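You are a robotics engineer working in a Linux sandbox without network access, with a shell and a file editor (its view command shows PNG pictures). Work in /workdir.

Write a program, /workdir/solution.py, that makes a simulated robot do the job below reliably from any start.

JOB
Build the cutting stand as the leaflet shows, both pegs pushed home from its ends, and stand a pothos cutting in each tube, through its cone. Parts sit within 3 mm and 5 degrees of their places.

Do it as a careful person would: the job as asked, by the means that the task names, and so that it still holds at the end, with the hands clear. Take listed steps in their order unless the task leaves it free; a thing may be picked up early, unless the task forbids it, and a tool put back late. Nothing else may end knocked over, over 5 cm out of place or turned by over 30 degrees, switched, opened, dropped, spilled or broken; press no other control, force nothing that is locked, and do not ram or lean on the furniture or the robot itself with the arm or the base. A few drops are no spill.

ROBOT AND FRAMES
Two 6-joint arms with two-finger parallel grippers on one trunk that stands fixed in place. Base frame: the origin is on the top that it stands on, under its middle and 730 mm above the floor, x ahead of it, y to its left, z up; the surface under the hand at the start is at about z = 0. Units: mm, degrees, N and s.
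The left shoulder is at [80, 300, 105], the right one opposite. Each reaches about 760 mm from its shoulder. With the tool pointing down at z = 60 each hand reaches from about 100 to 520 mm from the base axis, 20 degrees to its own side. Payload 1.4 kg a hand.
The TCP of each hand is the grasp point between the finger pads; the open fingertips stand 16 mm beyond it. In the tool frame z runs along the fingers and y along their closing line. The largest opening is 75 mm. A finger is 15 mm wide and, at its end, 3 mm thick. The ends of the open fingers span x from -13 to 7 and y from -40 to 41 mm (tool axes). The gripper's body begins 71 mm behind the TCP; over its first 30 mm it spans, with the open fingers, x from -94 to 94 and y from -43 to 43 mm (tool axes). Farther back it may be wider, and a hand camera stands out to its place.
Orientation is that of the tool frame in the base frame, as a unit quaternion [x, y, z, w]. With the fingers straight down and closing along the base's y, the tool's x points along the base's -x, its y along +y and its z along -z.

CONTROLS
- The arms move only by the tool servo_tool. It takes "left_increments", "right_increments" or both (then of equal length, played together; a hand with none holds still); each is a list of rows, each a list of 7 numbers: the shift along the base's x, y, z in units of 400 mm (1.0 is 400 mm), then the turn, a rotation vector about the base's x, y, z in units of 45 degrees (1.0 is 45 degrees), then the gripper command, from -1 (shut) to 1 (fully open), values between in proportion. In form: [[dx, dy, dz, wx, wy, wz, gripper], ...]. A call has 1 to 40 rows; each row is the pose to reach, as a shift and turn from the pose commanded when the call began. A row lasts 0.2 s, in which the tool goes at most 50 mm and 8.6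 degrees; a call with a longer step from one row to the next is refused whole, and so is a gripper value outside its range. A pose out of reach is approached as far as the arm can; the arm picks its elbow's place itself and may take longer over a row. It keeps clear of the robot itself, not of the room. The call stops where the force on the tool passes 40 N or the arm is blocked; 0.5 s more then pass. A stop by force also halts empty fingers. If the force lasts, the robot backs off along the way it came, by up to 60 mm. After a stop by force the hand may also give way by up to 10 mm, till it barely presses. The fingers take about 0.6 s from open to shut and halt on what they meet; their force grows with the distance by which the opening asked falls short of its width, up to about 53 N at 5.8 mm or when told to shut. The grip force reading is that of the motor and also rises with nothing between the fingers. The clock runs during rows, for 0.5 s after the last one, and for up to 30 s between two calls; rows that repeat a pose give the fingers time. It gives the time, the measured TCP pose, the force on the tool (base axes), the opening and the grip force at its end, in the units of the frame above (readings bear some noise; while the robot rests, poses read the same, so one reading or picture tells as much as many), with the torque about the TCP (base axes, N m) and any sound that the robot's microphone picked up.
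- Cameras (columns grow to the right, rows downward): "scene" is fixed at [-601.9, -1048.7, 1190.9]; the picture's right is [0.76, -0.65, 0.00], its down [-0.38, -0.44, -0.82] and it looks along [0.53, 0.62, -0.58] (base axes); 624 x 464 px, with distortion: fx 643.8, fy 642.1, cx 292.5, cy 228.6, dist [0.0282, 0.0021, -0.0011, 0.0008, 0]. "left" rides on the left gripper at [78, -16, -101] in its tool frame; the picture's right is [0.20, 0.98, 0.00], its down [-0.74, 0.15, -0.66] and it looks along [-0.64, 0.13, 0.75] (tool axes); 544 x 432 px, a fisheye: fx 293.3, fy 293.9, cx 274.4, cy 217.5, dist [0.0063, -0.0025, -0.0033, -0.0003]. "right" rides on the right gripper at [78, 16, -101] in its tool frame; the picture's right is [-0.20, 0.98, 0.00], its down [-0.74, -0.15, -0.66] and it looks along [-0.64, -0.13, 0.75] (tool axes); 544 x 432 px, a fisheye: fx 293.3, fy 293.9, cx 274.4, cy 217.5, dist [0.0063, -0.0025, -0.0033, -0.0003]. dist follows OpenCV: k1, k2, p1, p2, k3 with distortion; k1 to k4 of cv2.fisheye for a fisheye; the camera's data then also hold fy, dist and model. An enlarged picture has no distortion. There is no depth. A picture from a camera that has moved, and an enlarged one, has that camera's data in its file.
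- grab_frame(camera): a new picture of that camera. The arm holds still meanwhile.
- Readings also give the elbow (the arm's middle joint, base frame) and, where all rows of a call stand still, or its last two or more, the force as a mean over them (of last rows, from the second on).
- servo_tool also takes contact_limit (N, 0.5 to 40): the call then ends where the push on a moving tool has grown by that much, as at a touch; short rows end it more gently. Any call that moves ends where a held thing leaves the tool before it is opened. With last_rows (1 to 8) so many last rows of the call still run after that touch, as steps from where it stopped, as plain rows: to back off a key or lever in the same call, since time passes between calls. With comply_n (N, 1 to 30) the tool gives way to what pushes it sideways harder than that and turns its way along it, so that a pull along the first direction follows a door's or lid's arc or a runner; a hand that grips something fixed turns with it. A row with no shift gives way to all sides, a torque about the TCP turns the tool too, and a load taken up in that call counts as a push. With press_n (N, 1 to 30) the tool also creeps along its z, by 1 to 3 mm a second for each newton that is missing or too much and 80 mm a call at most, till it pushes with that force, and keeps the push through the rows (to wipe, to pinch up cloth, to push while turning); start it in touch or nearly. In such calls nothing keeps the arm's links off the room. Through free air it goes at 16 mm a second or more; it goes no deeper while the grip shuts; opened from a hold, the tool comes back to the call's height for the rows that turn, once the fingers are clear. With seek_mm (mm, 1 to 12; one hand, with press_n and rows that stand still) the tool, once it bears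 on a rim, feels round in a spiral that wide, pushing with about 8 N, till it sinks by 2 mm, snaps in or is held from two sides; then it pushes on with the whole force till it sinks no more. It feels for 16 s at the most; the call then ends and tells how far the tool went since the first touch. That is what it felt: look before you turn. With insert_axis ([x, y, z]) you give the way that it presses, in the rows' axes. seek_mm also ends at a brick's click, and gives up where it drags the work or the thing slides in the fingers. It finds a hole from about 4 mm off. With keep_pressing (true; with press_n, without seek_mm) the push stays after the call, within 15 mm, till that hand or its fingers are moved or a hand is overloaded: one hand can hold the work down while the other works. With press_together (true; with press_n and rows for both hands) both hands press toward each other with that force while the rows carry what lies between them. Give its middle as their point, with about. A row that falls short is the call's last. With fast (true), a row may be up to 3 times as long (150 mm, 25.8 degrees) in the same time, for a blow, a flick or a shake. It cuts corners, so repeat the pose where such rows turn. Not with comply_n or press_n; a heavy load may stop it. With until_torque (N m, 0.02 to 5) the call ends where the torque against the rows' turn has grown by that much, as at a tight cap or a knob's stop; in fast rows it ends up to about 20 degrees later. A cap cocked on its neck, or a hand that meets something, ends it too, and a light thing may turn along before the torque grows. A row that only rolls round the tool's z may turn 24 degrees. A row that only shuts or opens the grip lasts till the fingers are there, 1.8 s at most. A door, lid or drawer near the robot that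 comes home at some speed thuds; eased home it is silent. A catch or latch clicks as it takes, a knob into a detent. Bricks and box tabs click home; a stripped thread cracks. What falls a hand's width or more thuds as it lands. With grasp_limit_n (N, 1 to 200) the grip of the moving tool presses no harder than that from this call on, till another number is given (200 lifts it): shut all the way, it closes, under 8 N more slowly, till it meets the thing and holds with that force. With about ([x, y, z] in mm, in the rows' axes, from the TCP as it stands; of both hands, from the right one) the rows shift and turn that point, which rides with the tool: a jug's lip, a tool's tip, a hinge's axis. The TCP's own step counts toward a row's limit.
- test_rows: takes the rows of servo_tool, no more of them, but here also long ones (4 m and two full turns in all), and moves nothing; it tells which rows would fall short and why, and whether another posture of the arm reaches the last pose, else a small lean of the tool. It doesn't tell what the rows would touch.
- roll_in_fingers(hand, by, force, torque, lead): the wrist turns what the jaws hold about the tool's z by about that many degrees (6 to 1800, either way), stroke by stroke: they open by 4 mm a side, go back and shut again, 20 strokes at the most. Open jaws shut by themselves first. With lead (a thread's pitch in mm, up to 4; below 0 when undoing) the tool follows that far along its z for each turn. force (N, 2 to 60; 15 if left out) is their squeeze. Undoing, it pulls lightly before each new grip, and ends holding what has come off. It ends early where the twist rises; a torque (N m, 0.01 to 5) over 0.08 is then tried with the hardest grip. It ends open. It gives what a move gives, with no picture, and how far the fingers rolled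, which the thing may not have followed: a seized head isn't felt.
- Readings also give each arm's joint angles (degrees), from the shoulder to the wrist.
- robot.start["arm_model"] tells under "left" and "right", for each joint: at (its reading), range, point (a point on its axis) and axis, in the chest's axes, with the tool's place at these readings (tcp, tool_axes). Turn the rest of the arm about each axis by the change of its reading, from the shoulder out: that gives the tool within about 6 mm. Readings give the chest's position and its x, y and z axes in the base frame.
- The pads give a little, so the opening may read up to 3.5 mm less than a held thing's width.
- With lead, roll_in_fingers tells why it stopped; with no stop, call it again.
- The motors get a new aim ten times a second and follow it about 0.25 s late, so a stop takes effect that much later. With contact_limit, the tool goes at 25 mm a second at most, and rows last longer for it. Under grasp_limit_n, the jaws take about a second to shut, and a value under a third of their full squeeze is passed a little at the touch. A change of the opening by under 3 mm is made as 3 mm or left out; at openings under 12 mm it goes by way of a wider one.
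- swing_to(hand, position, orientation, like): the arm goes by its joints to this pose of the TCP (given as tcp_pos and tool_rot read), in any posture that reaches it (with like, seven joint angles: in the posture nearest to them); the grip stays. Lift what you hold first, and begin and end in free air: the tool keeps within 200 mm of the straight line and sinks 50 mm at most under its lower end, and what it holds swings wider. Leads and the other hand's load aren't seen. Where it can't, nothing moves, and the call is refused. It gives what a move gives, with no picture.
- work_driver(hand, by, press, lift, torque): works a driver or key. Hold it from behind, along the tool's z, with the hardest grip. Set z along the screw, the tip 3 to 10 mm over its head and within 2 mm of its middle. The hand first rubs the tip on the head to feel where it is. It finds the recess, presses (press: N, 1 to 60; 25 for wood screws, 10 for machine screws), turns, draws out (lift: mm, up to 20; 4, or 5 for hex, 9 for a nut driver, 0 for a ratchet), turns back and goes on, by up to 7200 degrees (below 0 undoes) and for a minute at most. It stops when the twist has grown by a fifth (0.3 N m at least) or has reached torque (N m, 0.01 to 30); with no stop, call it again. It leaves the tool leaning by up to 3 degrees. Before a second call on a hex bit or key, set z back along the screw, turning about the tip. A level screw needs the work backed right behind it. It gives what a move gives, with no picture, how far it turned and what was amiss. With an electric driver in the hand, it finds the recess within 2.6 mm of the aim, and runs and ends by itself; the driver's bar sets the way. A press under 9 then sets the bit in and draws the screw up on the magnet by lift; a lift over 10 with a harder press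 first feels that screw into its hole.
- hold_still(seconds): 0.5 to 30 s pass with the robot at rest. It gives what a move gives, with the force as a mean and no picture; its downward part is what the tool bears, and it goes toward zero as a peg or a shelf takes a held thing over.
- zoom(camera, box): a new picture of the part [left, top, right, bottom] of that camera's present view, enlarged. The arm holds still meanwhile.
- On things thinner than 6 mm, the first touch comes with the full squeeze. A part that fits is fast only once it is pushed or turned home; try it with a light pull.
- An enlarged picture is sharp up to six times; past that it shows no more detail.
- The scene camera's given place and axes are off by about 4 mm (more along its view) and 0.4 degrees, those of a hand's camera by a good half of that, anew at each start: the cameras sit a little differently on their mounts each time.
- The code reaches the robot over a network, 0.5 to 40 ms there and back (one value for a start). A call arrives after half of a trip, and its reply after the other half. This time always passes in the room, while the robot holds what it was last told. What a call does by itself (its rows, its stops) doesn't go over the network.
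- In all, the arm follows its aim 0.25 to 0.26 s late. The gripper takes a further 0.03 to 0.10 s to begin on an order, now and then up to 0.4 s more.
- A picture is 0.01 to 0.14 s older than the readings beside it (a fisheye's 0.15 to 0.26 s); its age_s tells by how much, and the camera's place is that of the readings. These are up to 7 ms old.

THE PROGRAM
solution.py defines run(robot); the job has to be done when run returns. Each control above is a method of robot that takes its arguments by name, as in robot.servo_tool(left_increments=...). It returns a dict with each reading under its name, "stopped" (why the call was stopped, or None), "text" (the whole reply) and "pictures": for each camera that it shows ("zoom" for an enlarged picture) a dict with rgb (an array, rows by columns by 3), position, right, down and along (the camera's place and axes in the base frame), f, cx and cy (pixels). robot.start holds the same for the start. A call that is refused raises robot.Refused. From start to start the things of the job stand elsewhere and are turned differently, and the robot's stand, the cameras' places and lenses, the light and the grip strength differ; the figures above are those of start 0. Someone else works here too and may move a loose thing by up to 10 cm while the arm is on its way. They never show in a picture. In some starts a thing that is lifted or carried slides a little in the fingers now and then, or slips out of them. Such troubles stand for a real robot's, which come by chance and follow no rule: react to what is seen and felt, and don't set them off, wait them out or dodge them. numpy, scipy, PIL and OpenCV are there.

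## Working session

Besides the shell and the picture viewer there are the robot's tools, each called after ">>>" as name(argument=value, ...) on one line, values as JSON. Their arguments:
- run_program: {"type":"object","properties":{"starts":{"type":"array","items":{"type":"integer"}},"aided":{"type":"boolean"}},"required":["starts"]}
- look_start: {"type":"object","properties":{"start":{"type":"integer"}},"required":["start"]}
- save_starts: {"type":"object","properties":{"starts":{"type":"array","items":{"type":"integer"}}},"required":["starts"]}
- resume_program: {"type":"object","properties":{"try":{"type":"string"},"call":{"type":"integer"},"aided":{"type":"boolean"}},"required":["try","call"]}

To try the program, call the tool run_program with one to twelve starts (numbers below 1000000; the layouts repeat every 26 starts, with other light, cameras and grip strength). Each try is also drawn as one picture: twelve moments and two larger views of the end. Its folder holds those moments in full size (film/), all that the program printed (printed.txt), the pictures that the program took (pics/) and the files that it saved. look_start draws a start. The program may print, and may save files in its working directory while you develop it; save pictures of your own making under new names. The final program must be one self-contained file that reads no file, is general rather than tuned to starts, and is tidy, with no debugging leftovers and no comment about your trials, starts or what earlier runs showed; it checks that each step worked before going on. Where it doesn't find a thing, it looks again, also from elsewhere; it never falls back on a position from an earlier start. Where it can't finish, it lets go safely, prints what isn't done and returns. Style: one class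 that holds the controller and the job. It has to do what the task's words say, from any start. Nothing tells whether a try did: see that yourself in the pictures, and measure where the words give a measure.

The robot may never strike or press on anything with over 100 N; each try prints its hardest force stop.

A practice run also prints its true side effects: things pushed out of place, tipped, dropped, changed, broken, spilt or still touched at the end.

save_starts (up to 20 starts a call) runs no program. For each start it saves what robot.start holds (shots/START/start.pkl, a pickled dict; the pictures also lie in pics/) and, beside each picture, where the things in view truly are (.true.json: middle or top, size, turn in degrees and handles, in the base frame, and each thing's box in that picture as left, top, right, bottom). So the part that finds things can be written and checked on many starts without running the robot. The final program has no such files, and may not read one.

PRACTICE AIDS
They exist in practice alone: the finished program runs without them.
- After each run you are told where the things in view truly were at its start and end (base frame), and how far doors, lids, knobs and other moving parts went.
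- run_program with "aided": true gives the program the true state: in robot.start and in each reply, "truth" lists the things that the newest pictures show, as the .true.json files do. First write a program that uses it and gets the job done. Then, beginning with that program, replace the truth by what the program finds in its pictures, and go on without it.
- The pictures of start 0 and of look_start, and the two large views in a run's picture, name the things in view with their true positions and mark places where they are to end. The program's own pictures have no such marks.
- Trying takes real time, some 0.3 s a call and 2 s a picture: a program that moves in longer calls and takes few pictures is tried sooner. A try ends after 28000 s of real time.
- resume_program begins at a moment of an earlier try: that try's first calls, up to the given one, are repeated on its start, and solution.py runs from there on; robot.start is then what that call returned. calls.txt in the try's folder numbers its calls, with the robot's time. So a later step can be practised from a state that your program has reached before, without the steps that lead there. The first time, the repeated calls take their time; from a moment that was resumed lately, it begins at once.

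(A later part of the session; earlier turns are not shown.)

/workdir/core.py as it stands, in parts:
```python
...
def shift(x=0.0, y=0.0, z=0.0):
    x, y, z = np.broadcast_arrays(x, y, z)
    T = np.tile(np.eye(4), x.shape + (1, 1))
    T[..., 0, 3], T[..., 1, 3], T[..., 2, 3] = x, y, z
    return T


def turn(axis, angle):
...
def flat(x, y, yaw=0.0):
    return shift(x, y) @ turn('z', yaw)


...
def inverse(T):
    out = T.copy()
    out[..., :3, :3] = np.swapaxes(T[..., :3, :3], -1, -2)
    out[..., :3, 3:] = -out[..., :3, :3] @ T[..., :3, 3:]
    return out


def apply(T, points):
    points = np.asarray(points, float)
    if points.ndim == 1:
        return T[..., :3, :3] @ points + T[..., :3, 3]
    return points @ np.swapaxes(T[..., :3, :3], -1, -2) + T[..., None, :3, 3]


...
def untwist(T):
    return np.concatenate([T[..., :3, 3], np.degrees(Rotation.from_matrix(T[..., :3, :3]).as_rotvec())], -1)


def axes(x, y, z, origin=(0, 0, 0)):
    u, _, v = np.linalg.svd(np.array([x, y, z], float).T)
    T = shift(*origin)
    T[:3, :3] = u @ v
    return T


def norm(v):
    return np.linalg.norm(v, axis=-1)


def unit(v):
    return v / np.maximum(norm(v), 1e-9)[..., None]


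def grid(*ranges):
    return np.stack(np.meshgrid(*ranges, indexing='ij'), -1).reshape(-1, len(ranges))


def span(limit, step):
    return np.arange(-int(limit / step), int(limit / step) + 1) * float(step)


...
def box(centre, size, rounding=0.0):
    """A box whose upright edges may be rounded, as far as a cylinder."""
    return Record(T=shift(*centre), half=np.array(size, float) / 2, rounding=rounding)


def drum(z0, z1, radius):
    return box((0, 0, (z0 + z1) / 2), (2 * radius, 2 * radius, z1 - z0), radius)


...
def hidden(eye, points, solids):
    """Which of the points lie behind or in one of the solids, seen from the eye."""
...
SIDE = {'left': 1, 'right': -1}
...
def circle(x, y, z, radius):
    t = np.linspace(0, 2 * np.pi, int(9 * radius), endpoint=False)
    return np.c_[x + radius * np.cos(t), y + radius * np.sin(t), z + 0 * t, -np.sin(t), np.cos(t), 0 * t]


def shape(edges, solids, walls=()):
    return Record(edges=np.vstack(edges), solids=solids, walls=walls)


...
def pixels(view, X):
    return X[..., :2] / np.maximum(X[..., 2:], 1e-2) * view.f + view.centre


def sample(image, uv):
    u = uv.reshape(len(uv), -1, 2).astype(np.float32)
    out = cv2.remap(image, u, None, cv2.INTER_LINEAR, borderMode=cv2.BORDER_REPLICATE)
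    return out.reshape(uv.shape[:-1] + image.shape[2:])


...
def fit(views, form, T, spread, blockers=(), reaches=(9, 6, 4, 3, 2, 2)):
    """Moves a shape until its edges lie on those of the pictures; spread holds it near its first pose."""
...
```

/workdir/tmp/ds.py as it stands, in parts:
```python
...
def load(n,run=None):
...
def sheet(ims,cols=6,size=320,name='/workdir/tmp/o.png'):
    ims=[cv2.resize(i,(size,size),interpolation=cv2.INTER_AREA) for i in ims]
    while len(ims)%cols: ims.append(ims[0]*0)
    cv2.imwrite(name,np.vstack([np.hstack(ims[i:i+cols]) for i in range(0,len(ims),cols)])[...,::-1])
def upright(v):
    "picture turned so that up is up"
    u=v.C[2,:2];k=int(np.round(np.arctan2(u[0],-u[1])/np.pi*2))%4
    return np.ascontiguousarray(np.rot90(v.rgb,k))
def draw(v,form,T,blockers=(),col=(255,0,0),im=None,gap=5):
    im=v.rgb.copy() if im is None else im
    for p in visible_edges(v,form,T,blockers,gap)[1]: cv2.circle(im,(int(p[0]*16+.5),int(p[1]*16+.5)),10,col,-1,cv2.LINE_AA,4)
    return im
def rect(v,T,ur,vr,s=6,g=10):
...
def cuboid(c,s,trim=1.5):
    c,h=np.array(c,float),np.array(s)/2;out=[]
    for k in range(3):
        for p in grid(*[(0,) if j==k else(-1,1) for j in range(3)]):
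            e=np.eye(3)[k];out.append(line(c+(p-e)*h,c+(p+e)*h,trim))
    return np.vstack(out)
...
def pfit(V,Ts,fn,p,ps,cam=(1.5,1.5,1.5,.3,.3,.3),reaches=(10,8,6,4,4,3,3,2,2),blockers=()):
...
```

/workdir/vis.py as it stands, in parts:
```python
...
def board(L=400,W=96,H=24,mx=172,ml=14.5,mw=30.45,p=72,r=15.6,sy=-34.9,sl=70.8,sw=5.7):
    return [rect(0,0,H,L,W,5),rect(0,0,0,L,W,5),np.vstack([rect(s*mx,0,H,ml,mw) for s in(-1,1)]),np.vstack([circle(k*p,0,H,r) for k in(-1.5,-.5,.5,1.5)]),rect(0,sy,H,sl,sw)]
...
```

View /workdir/tmp/o.png

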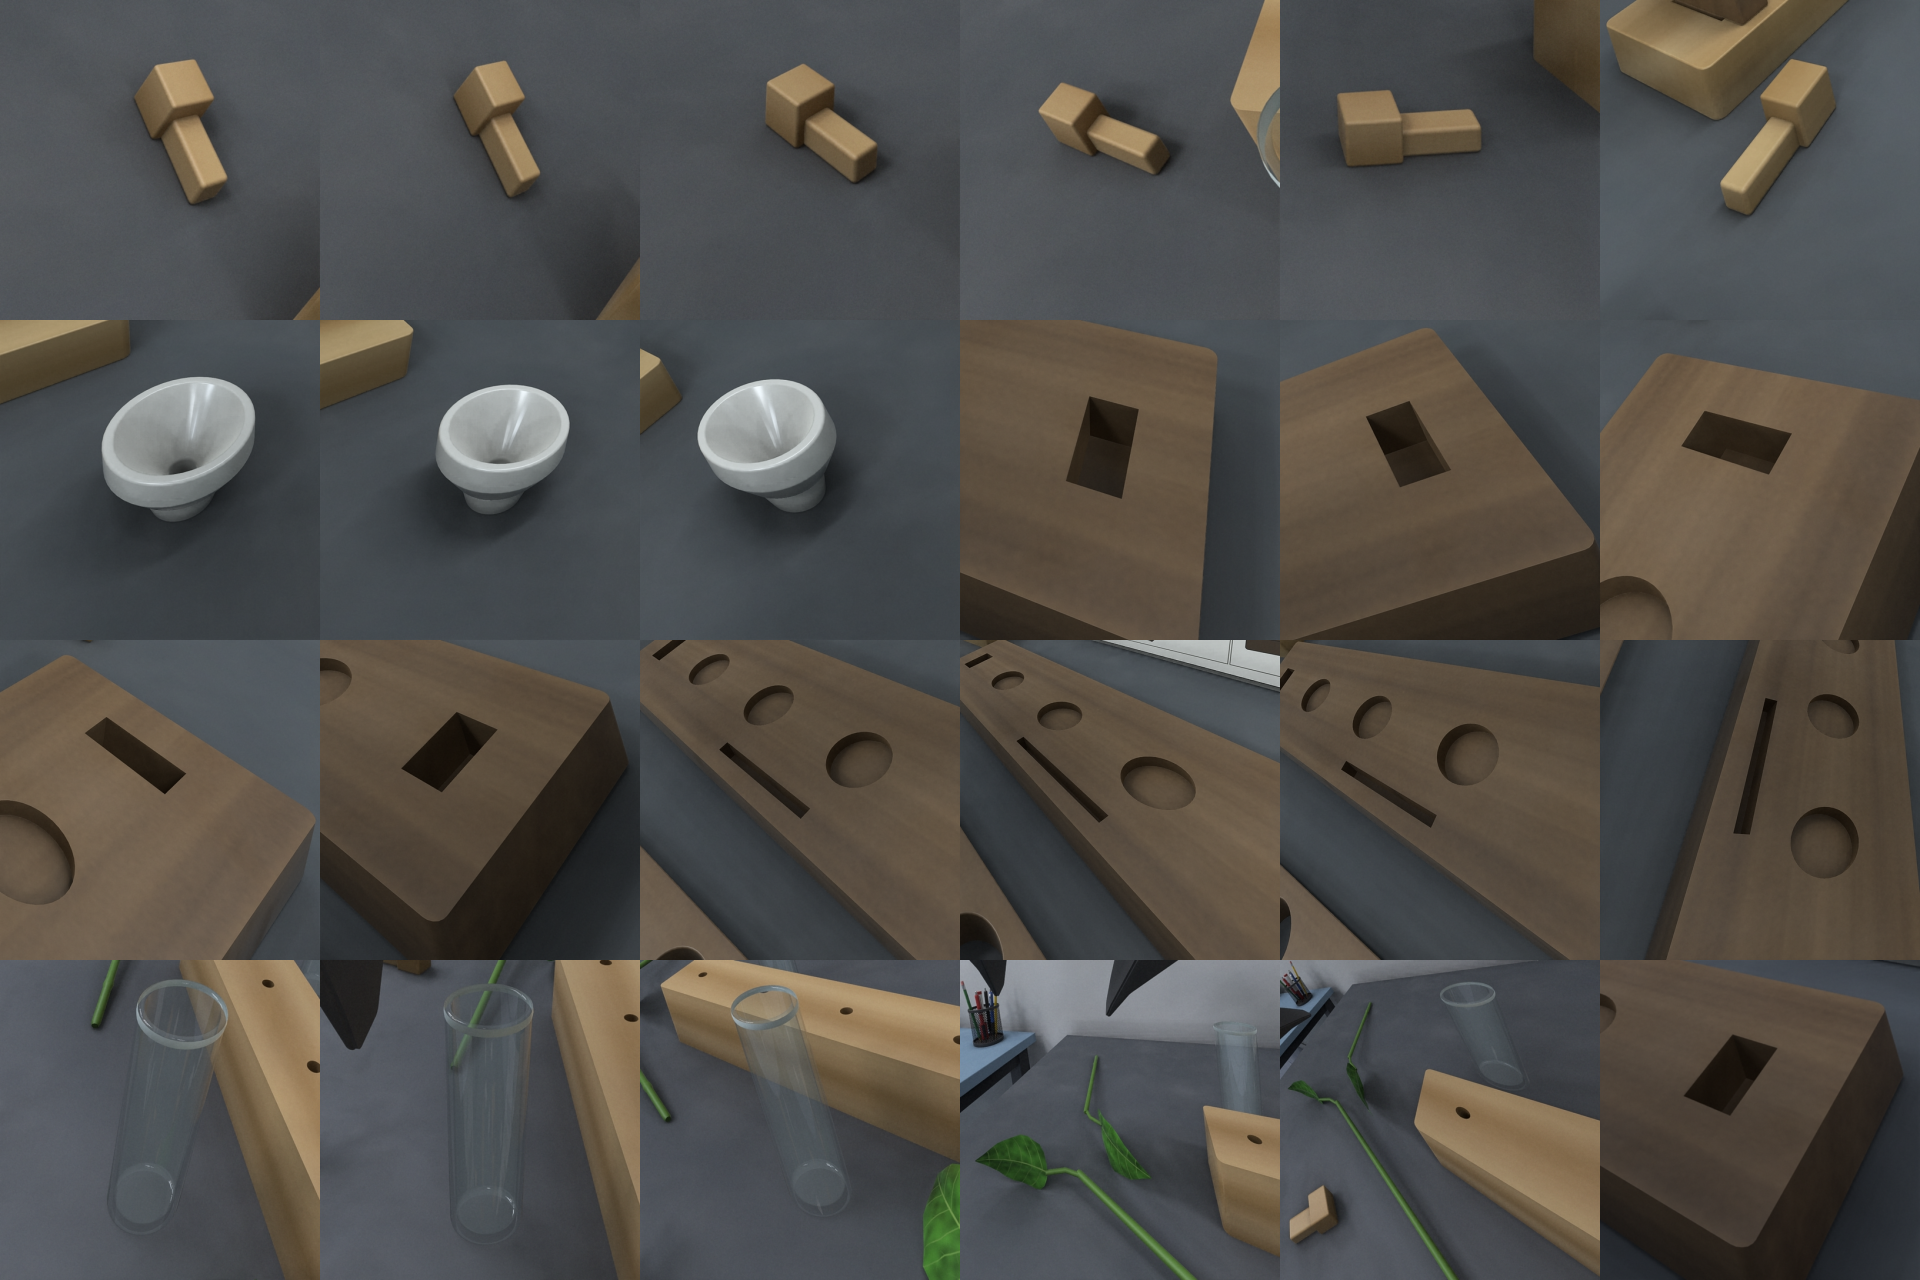

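```bash
cd /workdir; python3 - <<'E'
import sys;sys.path.insert(0,'/workdir/tmp')
from ds import *
D={n:load(n) for n in(0,9)};out=[]
def job(name,fn,p0,ps,nshow=3,spread=(5,5,.5,.5,.5,5),flip=False):
    V=[];Ts=[]
    for n,d in D.items():
        for k,t in enumerate([t for t in d['truth'] if name in t['name']][:2]):
            W=[v for v in d['views'] if v.tag==f"{t['name']} {k+1}"]
            if not W: continue
            r=max([fit(W,fn(p0),t['T']@turn('z',a),spread,reaches=(20,14,10,7,5,4,3)) for a in((0,180) if flip else(0,))],key=lambda r:r.share);print(name,n,k,r.share,untwist(inverse(t['T'])@r.T))
            V+=W;Ts+=[r.T]*len(W)
    p,Ts=pfit(V,Ts,fn,p0,ps,cam=(1,1,.5,.3,.3,.3))
    for i in np.linspace(0,len(V)-1,nshow).astype(int): out.append(draw(V[i],fn(p),Ts[i]))
def peg(p):
    x0,x1,x2,hw,hh,sw,s0,s1=p
    S=[((x0+x1)/2,0,hh/2),(x1-x0,hw,hh)],[((x1+x2)/2,0,(s0+s1)/2),(x2-x1,sw,s1-s0)]
    return shape([cuboid(*s,2) for s in S],[box(*s) for s in S])
job('peg',peg,[-23,-7,23,16,17,10,.3,10],[.1,2,1,1,1,2,2,2],flip=True)
def cone(p):
    ro,ri,z1,r1,r2,z2=p
    return shape([circle(0,0,30,ro),circle(0,0,30,ri),circle(0,0,z1,r1),circle(0,0,0,r2)],[drum(z1,30,r1-.3),drum(12,z1,14),drum(0,12,r2)],[(z1,r1,30,ro),(0,r2,z2,r2)])
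job('cone',cone,[22,18.5,22,22,10.5,8],[1,2,2,1,2,.1],spread=(5,5,.5,.5,.5,.01))
def tube(p):
    ro,ri,r,rb,zb=p
    return shape([circle(0,0,105,ro),circle(0,0,105,ri),circle(0,0,zb,rb)],[],[(8,r,100,r)])
job('tube',tube,[15.5,13.3,15,11.5,2.5],[1,1,1,1,2],spread=(5,5,.5,.5,.5,.01))
def plate(p):
    l,t,z=p
    return shape([cuboid((0,0,(z+12)/2),(l,t,z-12))],[box((0,0,(z+12)/2),(l,t,z-12)),box((0,0,12),(200,200,25.))])
job('plate',plate,[70,5,44],[1,1,.1])
sheet(out,4,480)
E
```

```text
peg 0 0 0.3716577540106952 [   0.51    1.31   -0.78   -0.49   -1.29 -179.97]
peg 9 0 0.3858695652173913 [  0.96  -3.11  -0.57   0.63  -0.11 178.63]
peg 9 1 0.46568627450980393 [   0.34   -1.53   -0.79   -1.76    0.11 -178.25]
p [-23.08  -4.44  22.69  15.45  16.19   9.83   0.67   8.92] 
sd [0.1  0.11 0.13 0.07 0.07 0.06 0.09 0.08] share 0.7853006681514476
cone 0 0 0.5357142857142857 [ 2.31  0.95 -0.53  0.15 -0.14  0.  ]
cone 9 1 0.16923076923076924 [-2.73 -0.24  0.88 -0.22  1.29  0.  ]
p [21.92 18.93 21.6  21.99 10.22  8.  ] 
sd [0.04 0.04 0.08 0.05 0.07 0.1 ] share 0.495026778882938
tube 0 0 0.44497041420118344 [-1.7   2.44 -1.51  0.09 -0.07 -0.  ]
tube 0 1 0.4309782608695652 [-0.7  -1.76 -0.76  0.2  -0.23 -0.  ]
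tube 9 0 0.39543937708565075 [-2.35  1.97 -0.08  0.17  0.49  0.  ]
tube 9 1 0.4001094690749863 [-1.83 -0.85  0.38 -0.22  0.19 -0.  ]
p [15.06 12.78 15.02 11.76  4.71] 
sd [0.02 0.03 0.01 0.03 0.12] share 0.7308221534227726
plate 0 0 0.6752450980392157 [-0.92 -2.92 -0.16 -1.35  0.94  0.57]
plate 9 0 0.5598591549295775 [-1.23 -2.76 -0.48 -0.85  0.08  0.51]
p [69.63  4.49 43.99] 
sd [0.09 0.03 0.09] share 0.9579100145137881
```

View /workdir/tmp/o.png

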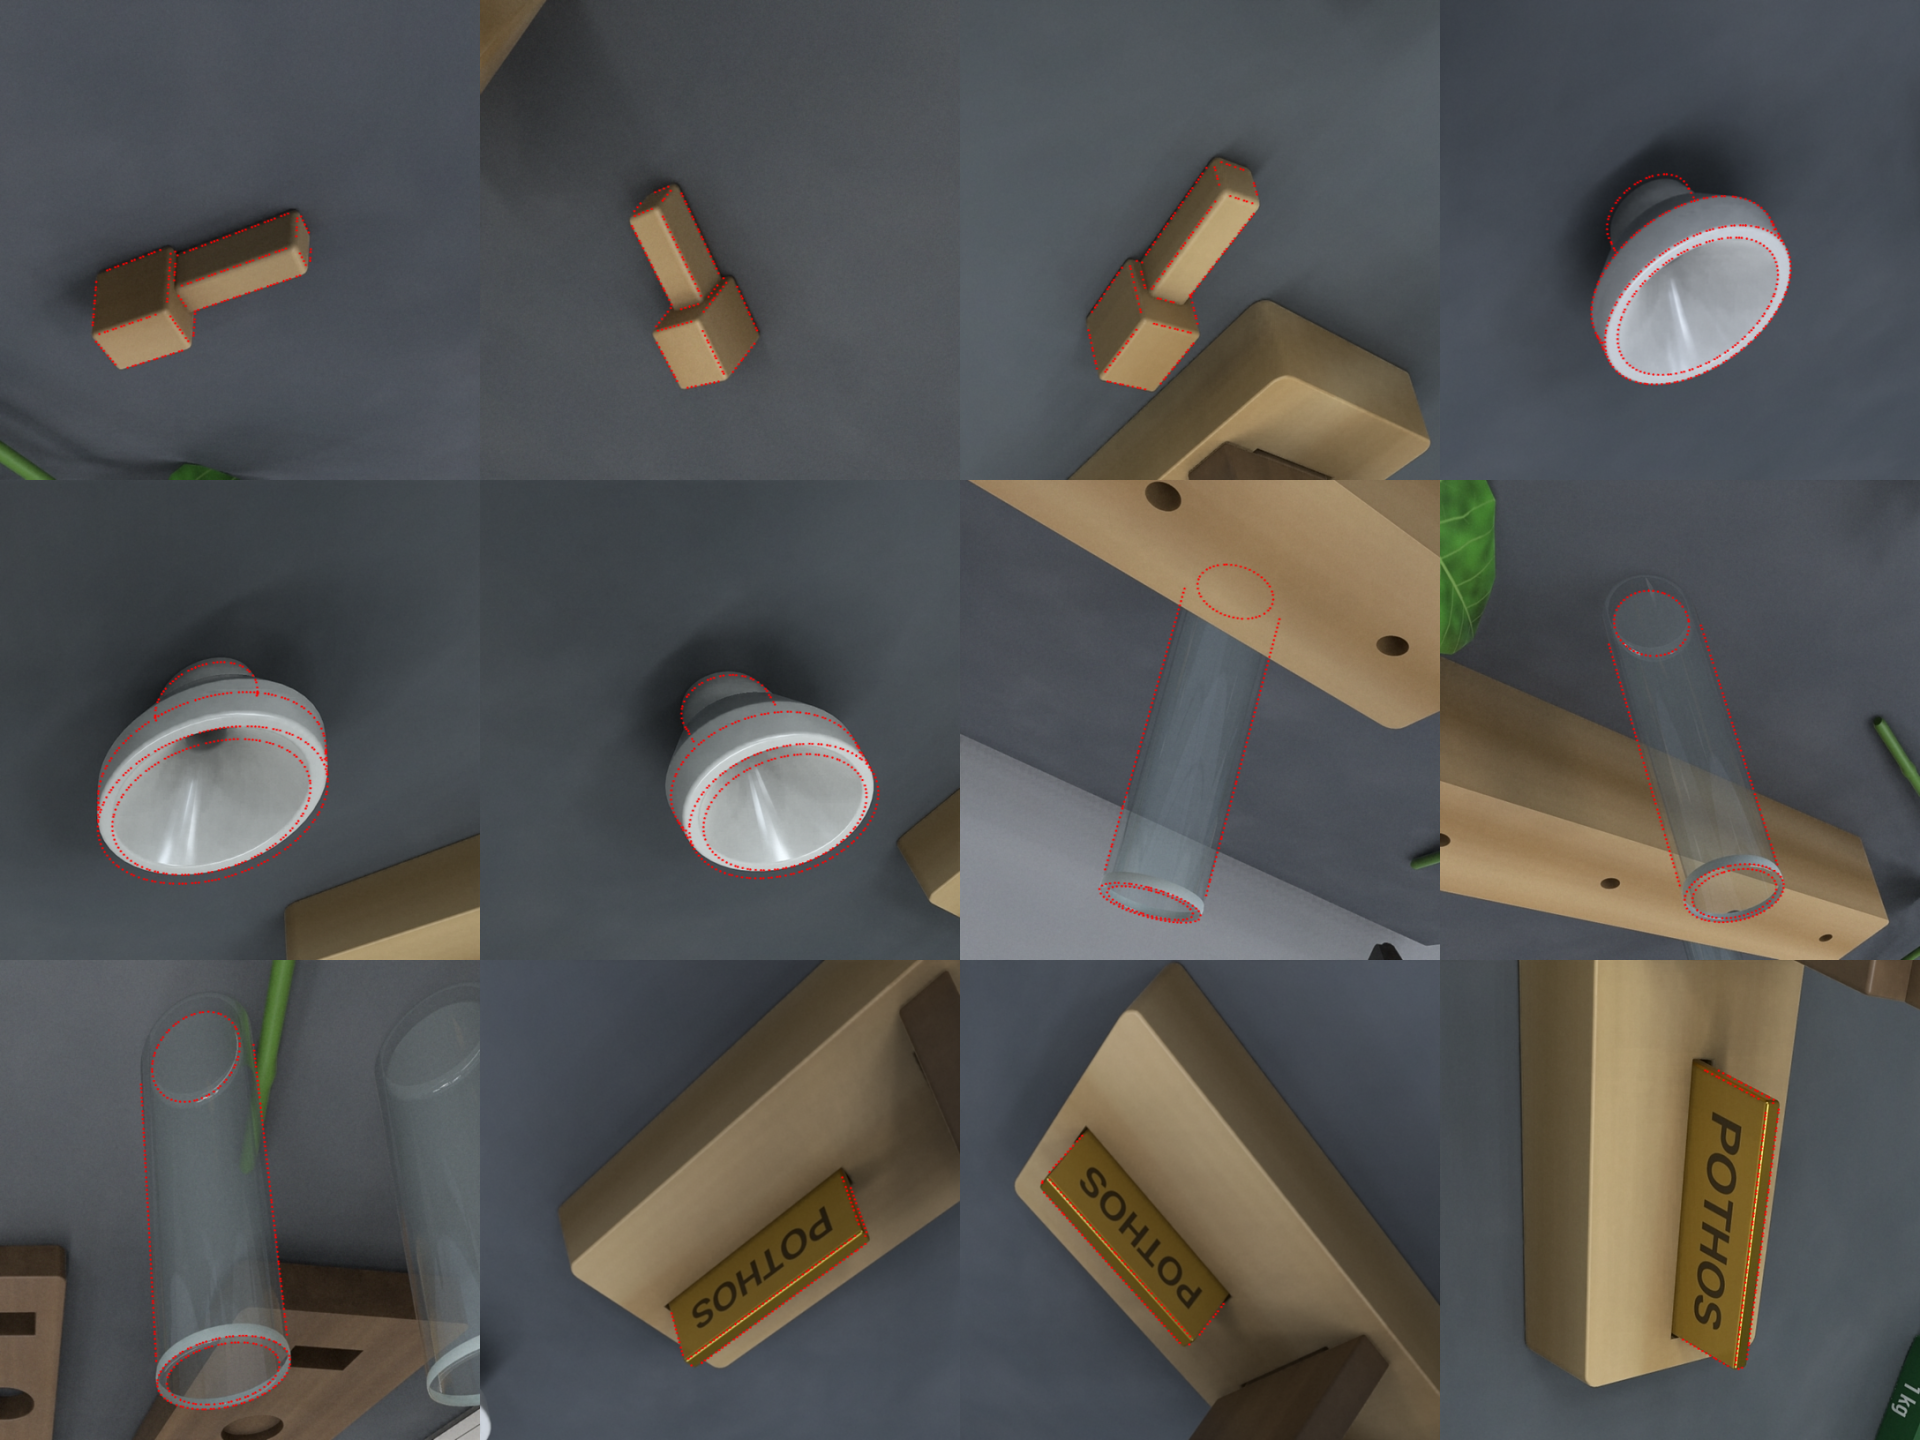

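```bash
cd /workdir
cat > tmp/ov.py <<'E'
import sys;sys.path.insert(0,'/workdir/tmp')
from ds import *
import warnings;warnings.simplefilter('ignore')
def over(d,z,step=1.5):
    V=[v for v in d['views'] if v.tag in SIDE]
    xs=np.arange(780,0,-step);ys=np.arange(860,-860,-step);P=grid(xs,ys,(z,)).astype(np.float32);S=[]
    for v in V:
        X=apply(inverse(v.C).astype(np.float32),P);uv=pixels(v,X);ok=(X[:,2]>10)&(uv>0).all(1)&(uv<v.size-1).all(1)&(norm(X)<700)
        g=np.zeros((68,68),bool);q=grid(np.arange(68)*8+4.,np.arange(68)*8+4.)[:,::-1];ray=np.c_[(q-v.centre)/v.f,np.ones(len(q))]@v.C[:3,:3].T
        t=np.where(ray[:,2]<-.01,(z-v.C[2,3])/ray[:,2],1000);h=cv2.dilate(hidden(v.C[:3,3],v.C[:3,3]+ray*t[:,None],v.blockers).reshape(68,68).astype(np.uint8),np.ones((3,3)))
        u=np.clip(uv/8,0,67).astype(int);ok&=h[u[:,1],u[:,0]]==0
        im=sample(v.rgb,uv.reshape(len(xs),len(ys),2)).astype(np.float16);im[~ok.reshape(im.shape[:2])]=np.nan;S.append(im)
    S=np.sort(np.array(S),0);n=(~np.isnan(S)).sum(0)
    return np.nan_to_num(np.take_along_axis(S,np.maximum(n-1,0)[None]//2,0)[0]).astype(np.uint8)
if __name__=='__main__':
    d=load(int(sys.argv[1]));cv2.imwrite('/workdir/tmp/o.png',np.vstack([over(d,float(z)) for z in sys.argv[2:]])[...,::-1])
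E
time python3 tmp/ov.py 0 10 24 105
```

```text
real	0m13.509s
user	0m22.116s
sys	0m0.910s
```

View /workdir/tmp/o.png

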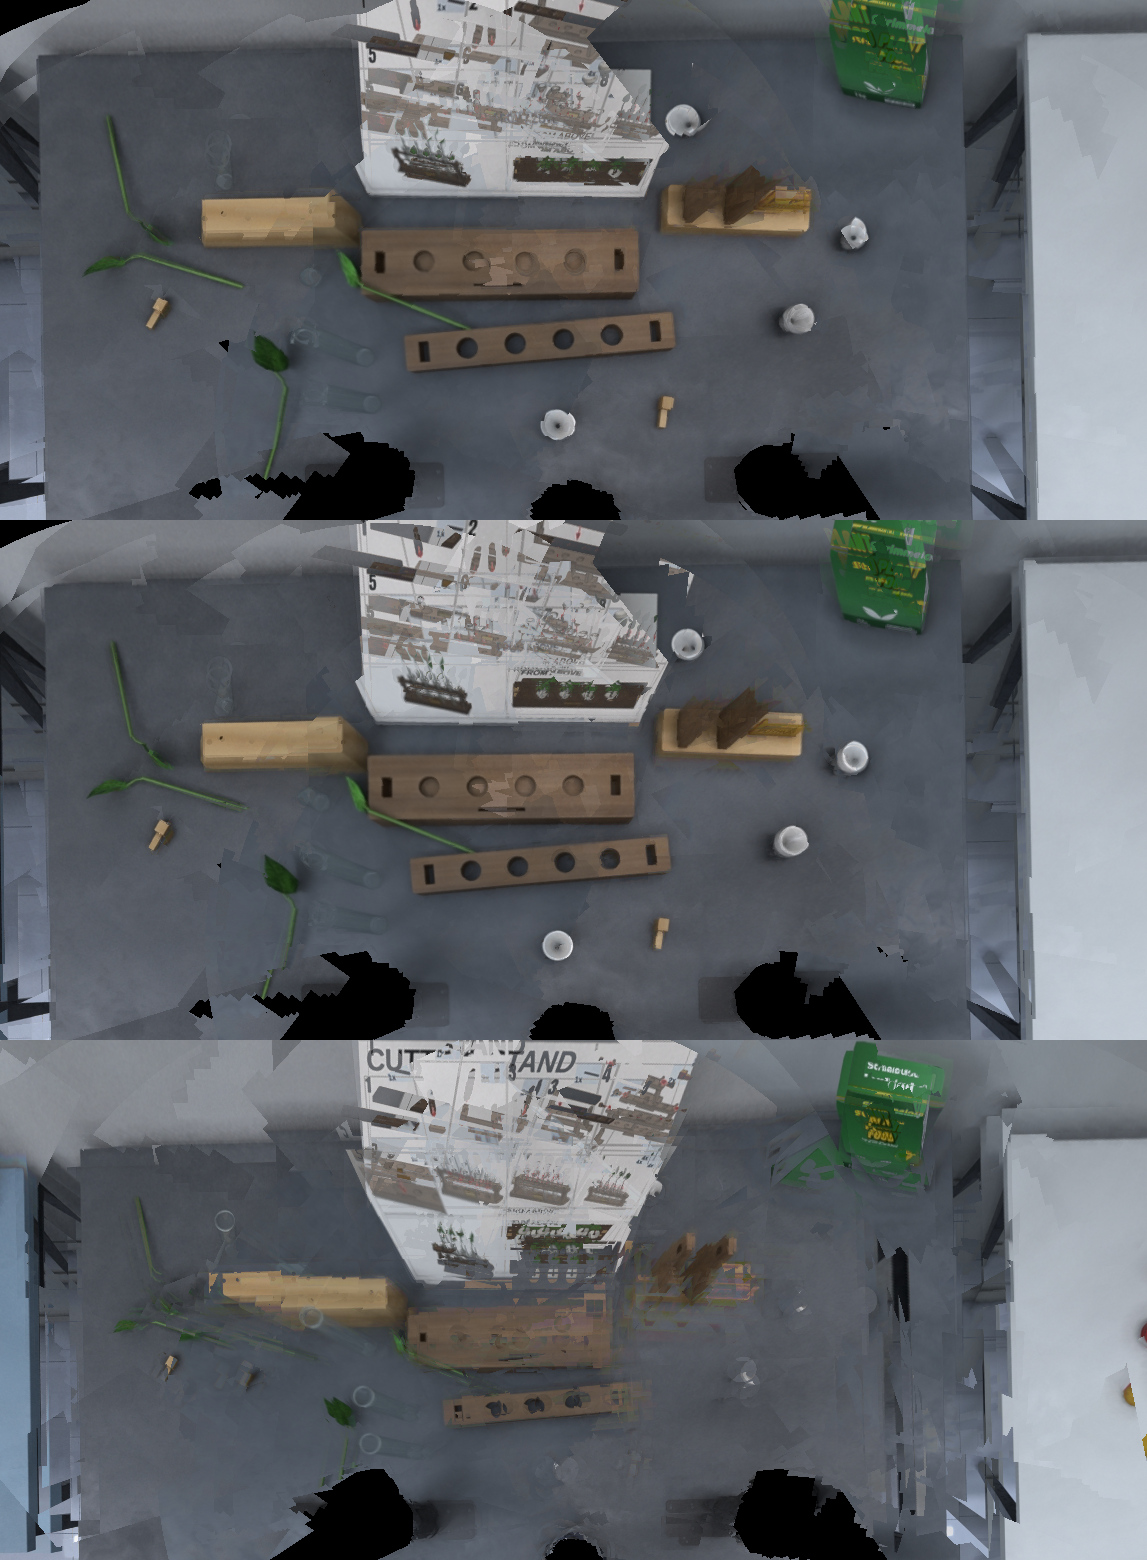

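```bash
cd /workdir; python3 - <<'E'
import sys;sys.path.insert(0,'/workdir/tmp')
from ds import *
d=load(0);V=[v for v in d['views'] if v.tag in SIDE]
u=[t for t in d['truth'] if 'upright' in t['name']][0]['T']
def best(T,pts,k=2):
    sc=[]
    for v in V:
        X=apply(inverse(v.C)@T,pts);uv=pixels(v,X);ok=(uv>0).all(1)&(uv<v.size).all(1)&~hidden(v.C[:3,3],apply(T,pts),v.blockers)
        sc.append(ok.mean()-norm(X).mean()/2000)
    return [V[i] for i in np.argsort(sc)[::-1][:k]]
rows=[]
T=u@shift(z=24);rows.append(np.hstack([rect(v,T,(-50,200),(-50,50),3.5) for v in best(T,grid((-30,80,180),(-30,30),(0,)))]))
for z in(45,55):
    T=flat(452,555,-90)@shift(z=z);rows.append(np.hstack([rect(v,T,(-25,225),(-50,50),3.5) for v in best(T,grid((0,100,200),(-30,30),(0,)))]))
cv2.imwrite('tmp/o.png',np.vstack(rows)[...,::-1])
E
```

```text
(no output)
```

View /workdir/tmp/o.png

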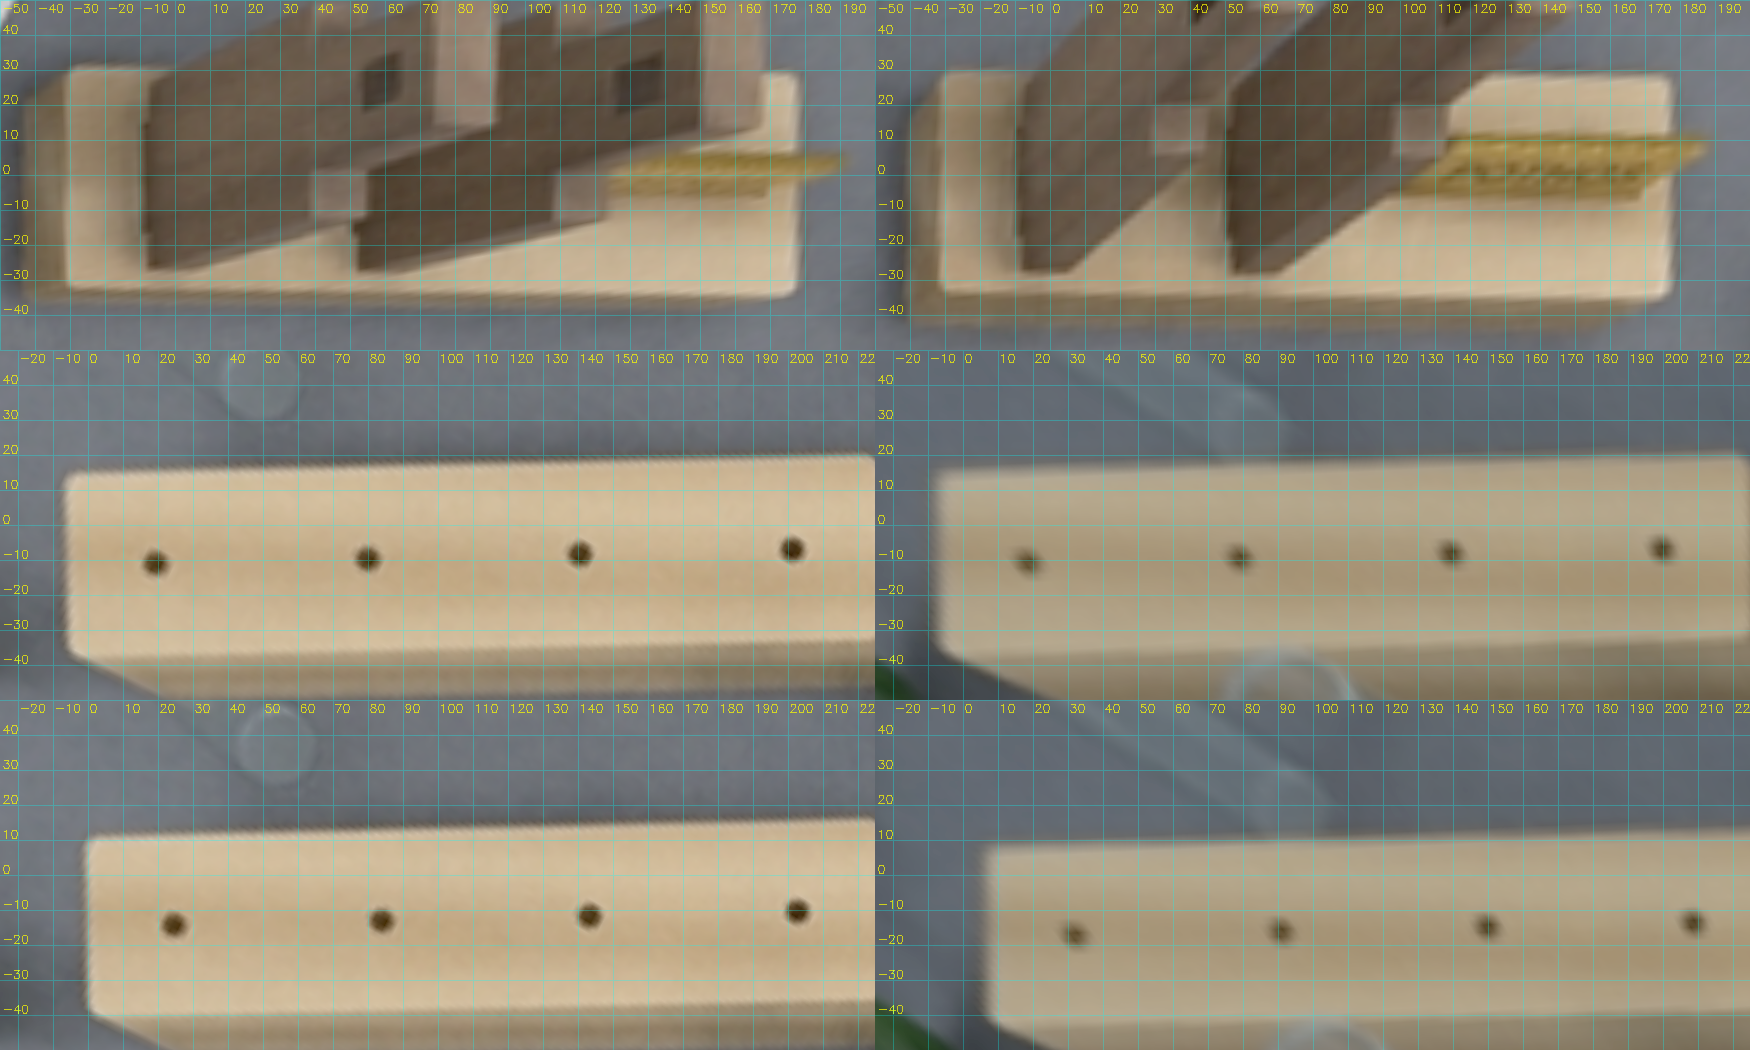

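```bash
cd /workdir; python3 - <<'E'
import json,collections
C=collections.Counter()
for n in range(26):
    t=json.load(open(f'shots/{n}/pics/000_scene.true.json'));t=t if isinstance(t,list) else t.get('things',t)
    for x in t:
        if 'poth' in x['name']: C[(tuple(x['size']),x['centre'][2],x.get('tilt'),tuple(x.get('foot_top_z',())))]+=1
for k,v in sorted(C.items(),key=lambda k:k[0][1]): print(k,v)
print(x)
import sys;sys.path.insert(0,'/workdir/tmp')
from ds import *
d=load(0);V=[v for v in d['views'] if v.tag in SIDE]
ims=[]
for c in((400,690,15),(250,450,15)):
  c=np.array(c,float);sc=[]
  for v in V:
    P=c+grid((-60,60),(-60,60),(0,));X=apply(inverse(v.C),P);uv=pixels(v,X);sc.append(((uv>0).all(1)&(uv<v.size).all(1)&~hidden(v.C[:3,3],P,v.blockers)).mean()-norm(X).mean()/2000)
  ims+=[rect(V[i],flat(*c[:2],-90)@shift(z=15),(-60,60),(-60,60),4,0) for i in np.argsort(sc)[::-1][:3]]
ims+=[upright(v) for v in d['views'] if 'poth' in v.tag]
sheet(ims,4,480)
E
```

```text
((46.0, 60.0, 229.0), 2.0, 80, (-54.0, 58.0)) 5
((46.0, 60.0, 229.0), 2.0, 78, (-57.0, 62.0)) 1
((46.0, 60.0, 229.0), 4.0, 79, (-54.0, 61.0)) 1
((46.0, 60.0, 229.0), 7.0, 83, (-44.0, 58.0)) 1
((46.0, 60.0, 229.0), 7.0, 83, (-43.0, 58.0)) 1
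((46.0, 60.0, 229.0), 14.0, 87, (-28.0, 57.0)) 4
((46.0, 60.0, 229.0), 15.0, 85, (-20.0, 51.0)) 47
((46.0, 60.0, 229.0), 16.0, 85, (-19.0, 51.0)) 1
((46.0, 60.0, 229.0), 19.0, 88, (-19.0, 58.0)) 1
((46.0, 60.0, 229.0), 20.0, 90, (-16.0, 57.0)) 12
((46.0, 60.0, 229.0), 21.0, 90, (-16.0, 58.0)) 1
((46.0, 60.0, 229.0), 27.0, 96, (-21.0, 75.0)) 1
((46.0, 60.0, 229.0), 50.0, 124, (-39.0, 140.0)) 2
{'name': 'pothos cutting', 'centre': [319.0, 460.0, 15.0], 'size': [46.0, 60.0, 229.0], 'yaw': -115.0, 'tilt': 85, 'foot_top_z': [-20.0, 51.0], 'box': [113, 283, 152, 311]}
```

View /workdir/tmp/o.png

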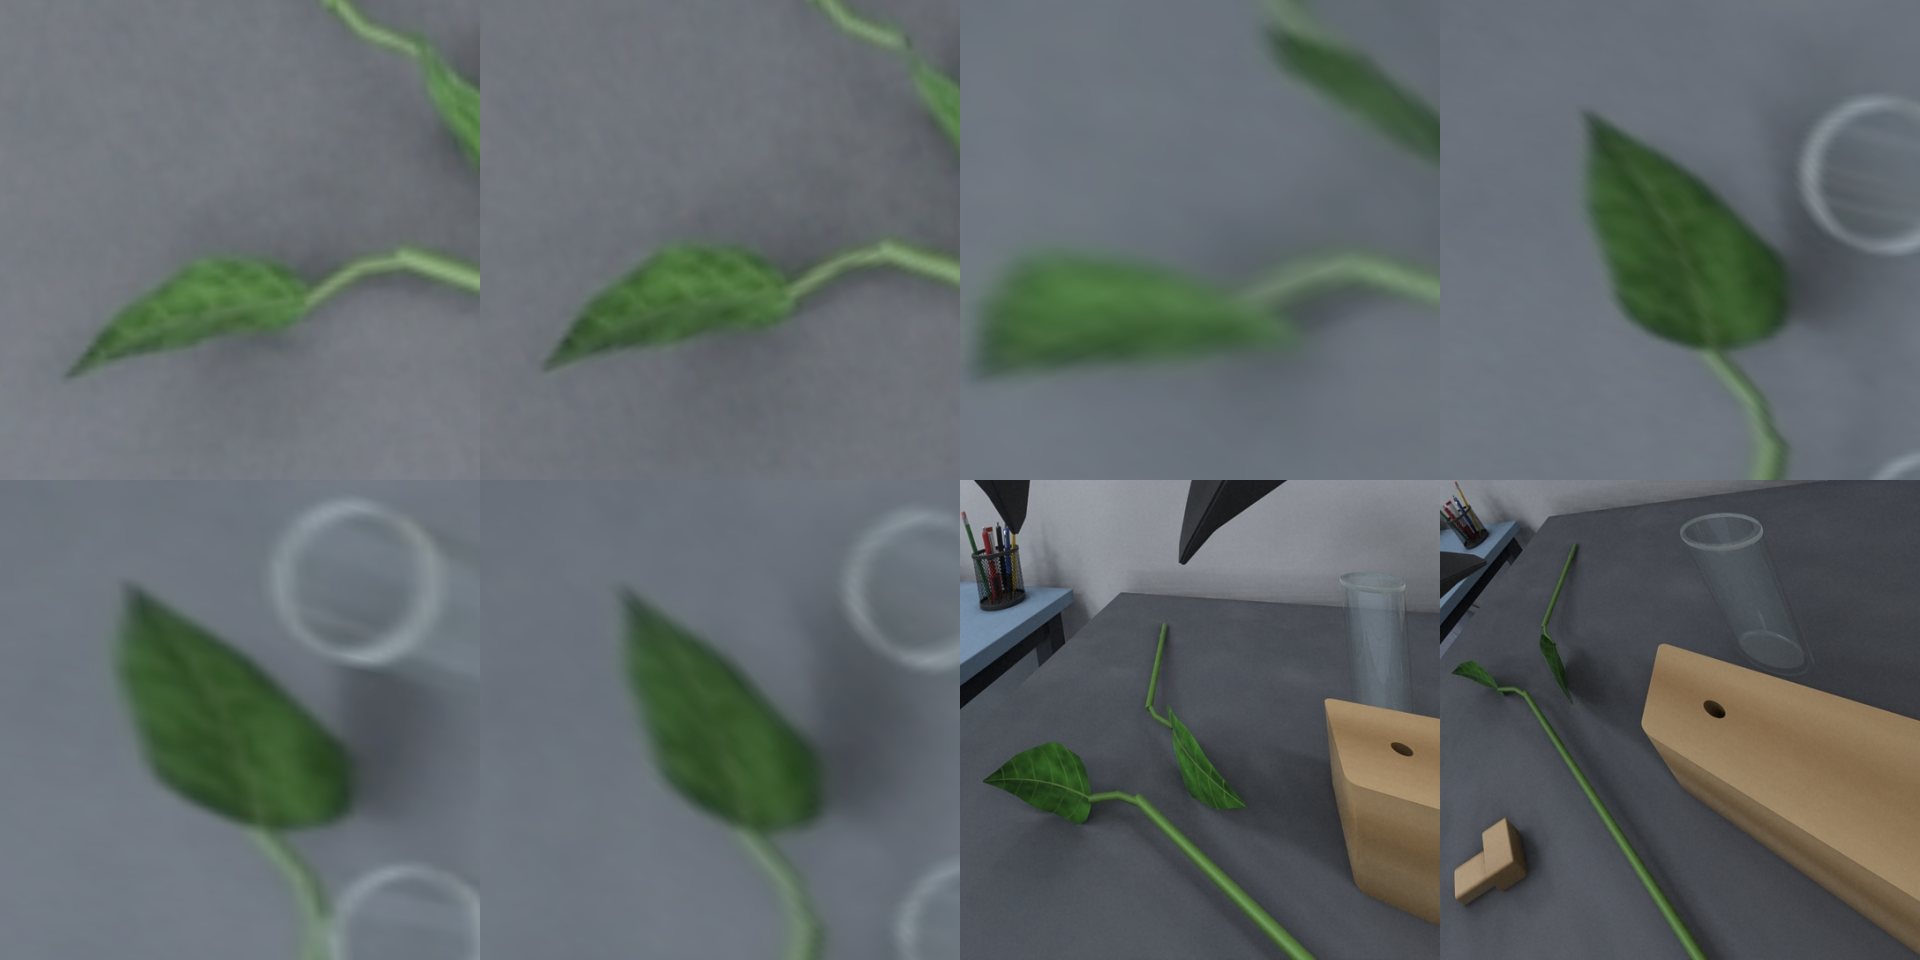

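```bash
cd /workdir; python3 - <<'E'
import sys;sys.path.insert(0,'/workdir/tmp')
from ds import *
import matplotlib;matplotlib.use('Agg')
E
python3 - <<'E'
import sys;sys.path.insert(0,'/workdir/tmp')
from ds import *
out=[]
for n,k in((0,0),(0,2),(9,2),(6,2)):
    d=load(n);V=[v for v in d['views'] if v.tag in SIDE or 'poth' in v.tag]
    c=[t for t in d['truth'] if 'poth' in t['name']][k];c0=c['T'][:3,3]
    P=grid(span(130,1.5),span(130,1.5),np.arange(0,56,1.5))+c0;num=np.zeros(len(P));den=num.copy()
    for v in V:
        L=np.log(v.image+10);g=(L[...,1]-np.maximum(L[...,0],L[...,2])>.13).astype(np.float32)
        if hidden(v.C[:3,3],c0+grid((-90,0,90),(-90,0,90),(10,)),v.blockers).any() or norm(v.C[:3,3]-c0)>560: continue
        X=apply(inverse(v.C),P);uv=pixels(v,X);ok=(uv>0).all(1)&(uv<v.size-1).all(1)&(X[:,2]>10)
        u=uv[ok].round().astype(int);num[ok]+=cv2.dilate(g,np.ones((2,2)))[u[:,1],u[:,0]];den[ok]+=1
    Q=P[(num/(den+.3)>.8)];rng=np.random.default_rng(0);best=0
    for _ in range(3000):
        a,b=Q[rng.integers(len(Q),size=2)]
        if norm(a-b)<60: continue
        u=unit(b-a);s=(Q-a)@u;i=norm(Q-a-s[:,None]*u)<3;sc=len(np.unique((s[i]/3).astype(int)))
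        if sc>best: best,I=sc,i
    m=Q[I].mean(0);u=np.linalg.svd(Q[I]-m,full_matrices=False)[2][0];s=(Q-m)@u;r=Q-m-s[:,None]*u
    lf=(norm(r)>8)&(norm(r)<70)&(abs(s)>70)&(abs(s)<170)
    if s[lf].mean()<0: u,s=-u,-s
    lf&=s>0;y=unit(r[lf].mean(0));T=axes(np.cross(y,u),y,u,m+u*s[I].min());q=apply(inverse(T),Q);print(n,c['centre'],c['tilt'],den.max(),T[:3,3],T[2,:3],s[I].max()-s[I].min())
    im=np.full((480,1000,3),255,np.uint8)
    for x in range(0,250,10): im[:,x*4]=200;cv2.putText(im,str(x),(x*4,10),0,.35,(0,0,0))
    for yy in range(0,480,40): im[yy]=200
    for p in q: cv2.circle(im,(int(p[2]*4),int(120+p[0]*4)),1,(0,120,0),-1);cv2.circle(im,(int(p[2]*4),int(240+p[1]*4)),1,(200,0,0),-1)
    out.append(im)
cv2.imwrite('tmp/o.png',np.vstack([np.hstack(out[:2]),np.hstack(out[2:])]))
E
```

```text
0 [373.0, 608.0, 15.0] 85 4.0 [365.47 536.04  18.38] [-0.8   0.6  -0.06] 138.40444732666478Traceback (most recent call last):
  File "<stdin>", line 3, in <module>
ModuleNotFoundError: No module named 'matplotlib'
Traceback (most recent call last):
  File "<stdin>", line 15, in <module>
  File "numpy/random/_generator.pyx", line 677, in numpy.random._generator.Generator.integers
  File "numpy/random/_bounded_integers.pyx", line 1334, in numpy.random._bounded_integers._rand_int64
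ValueError: high <= 0
```

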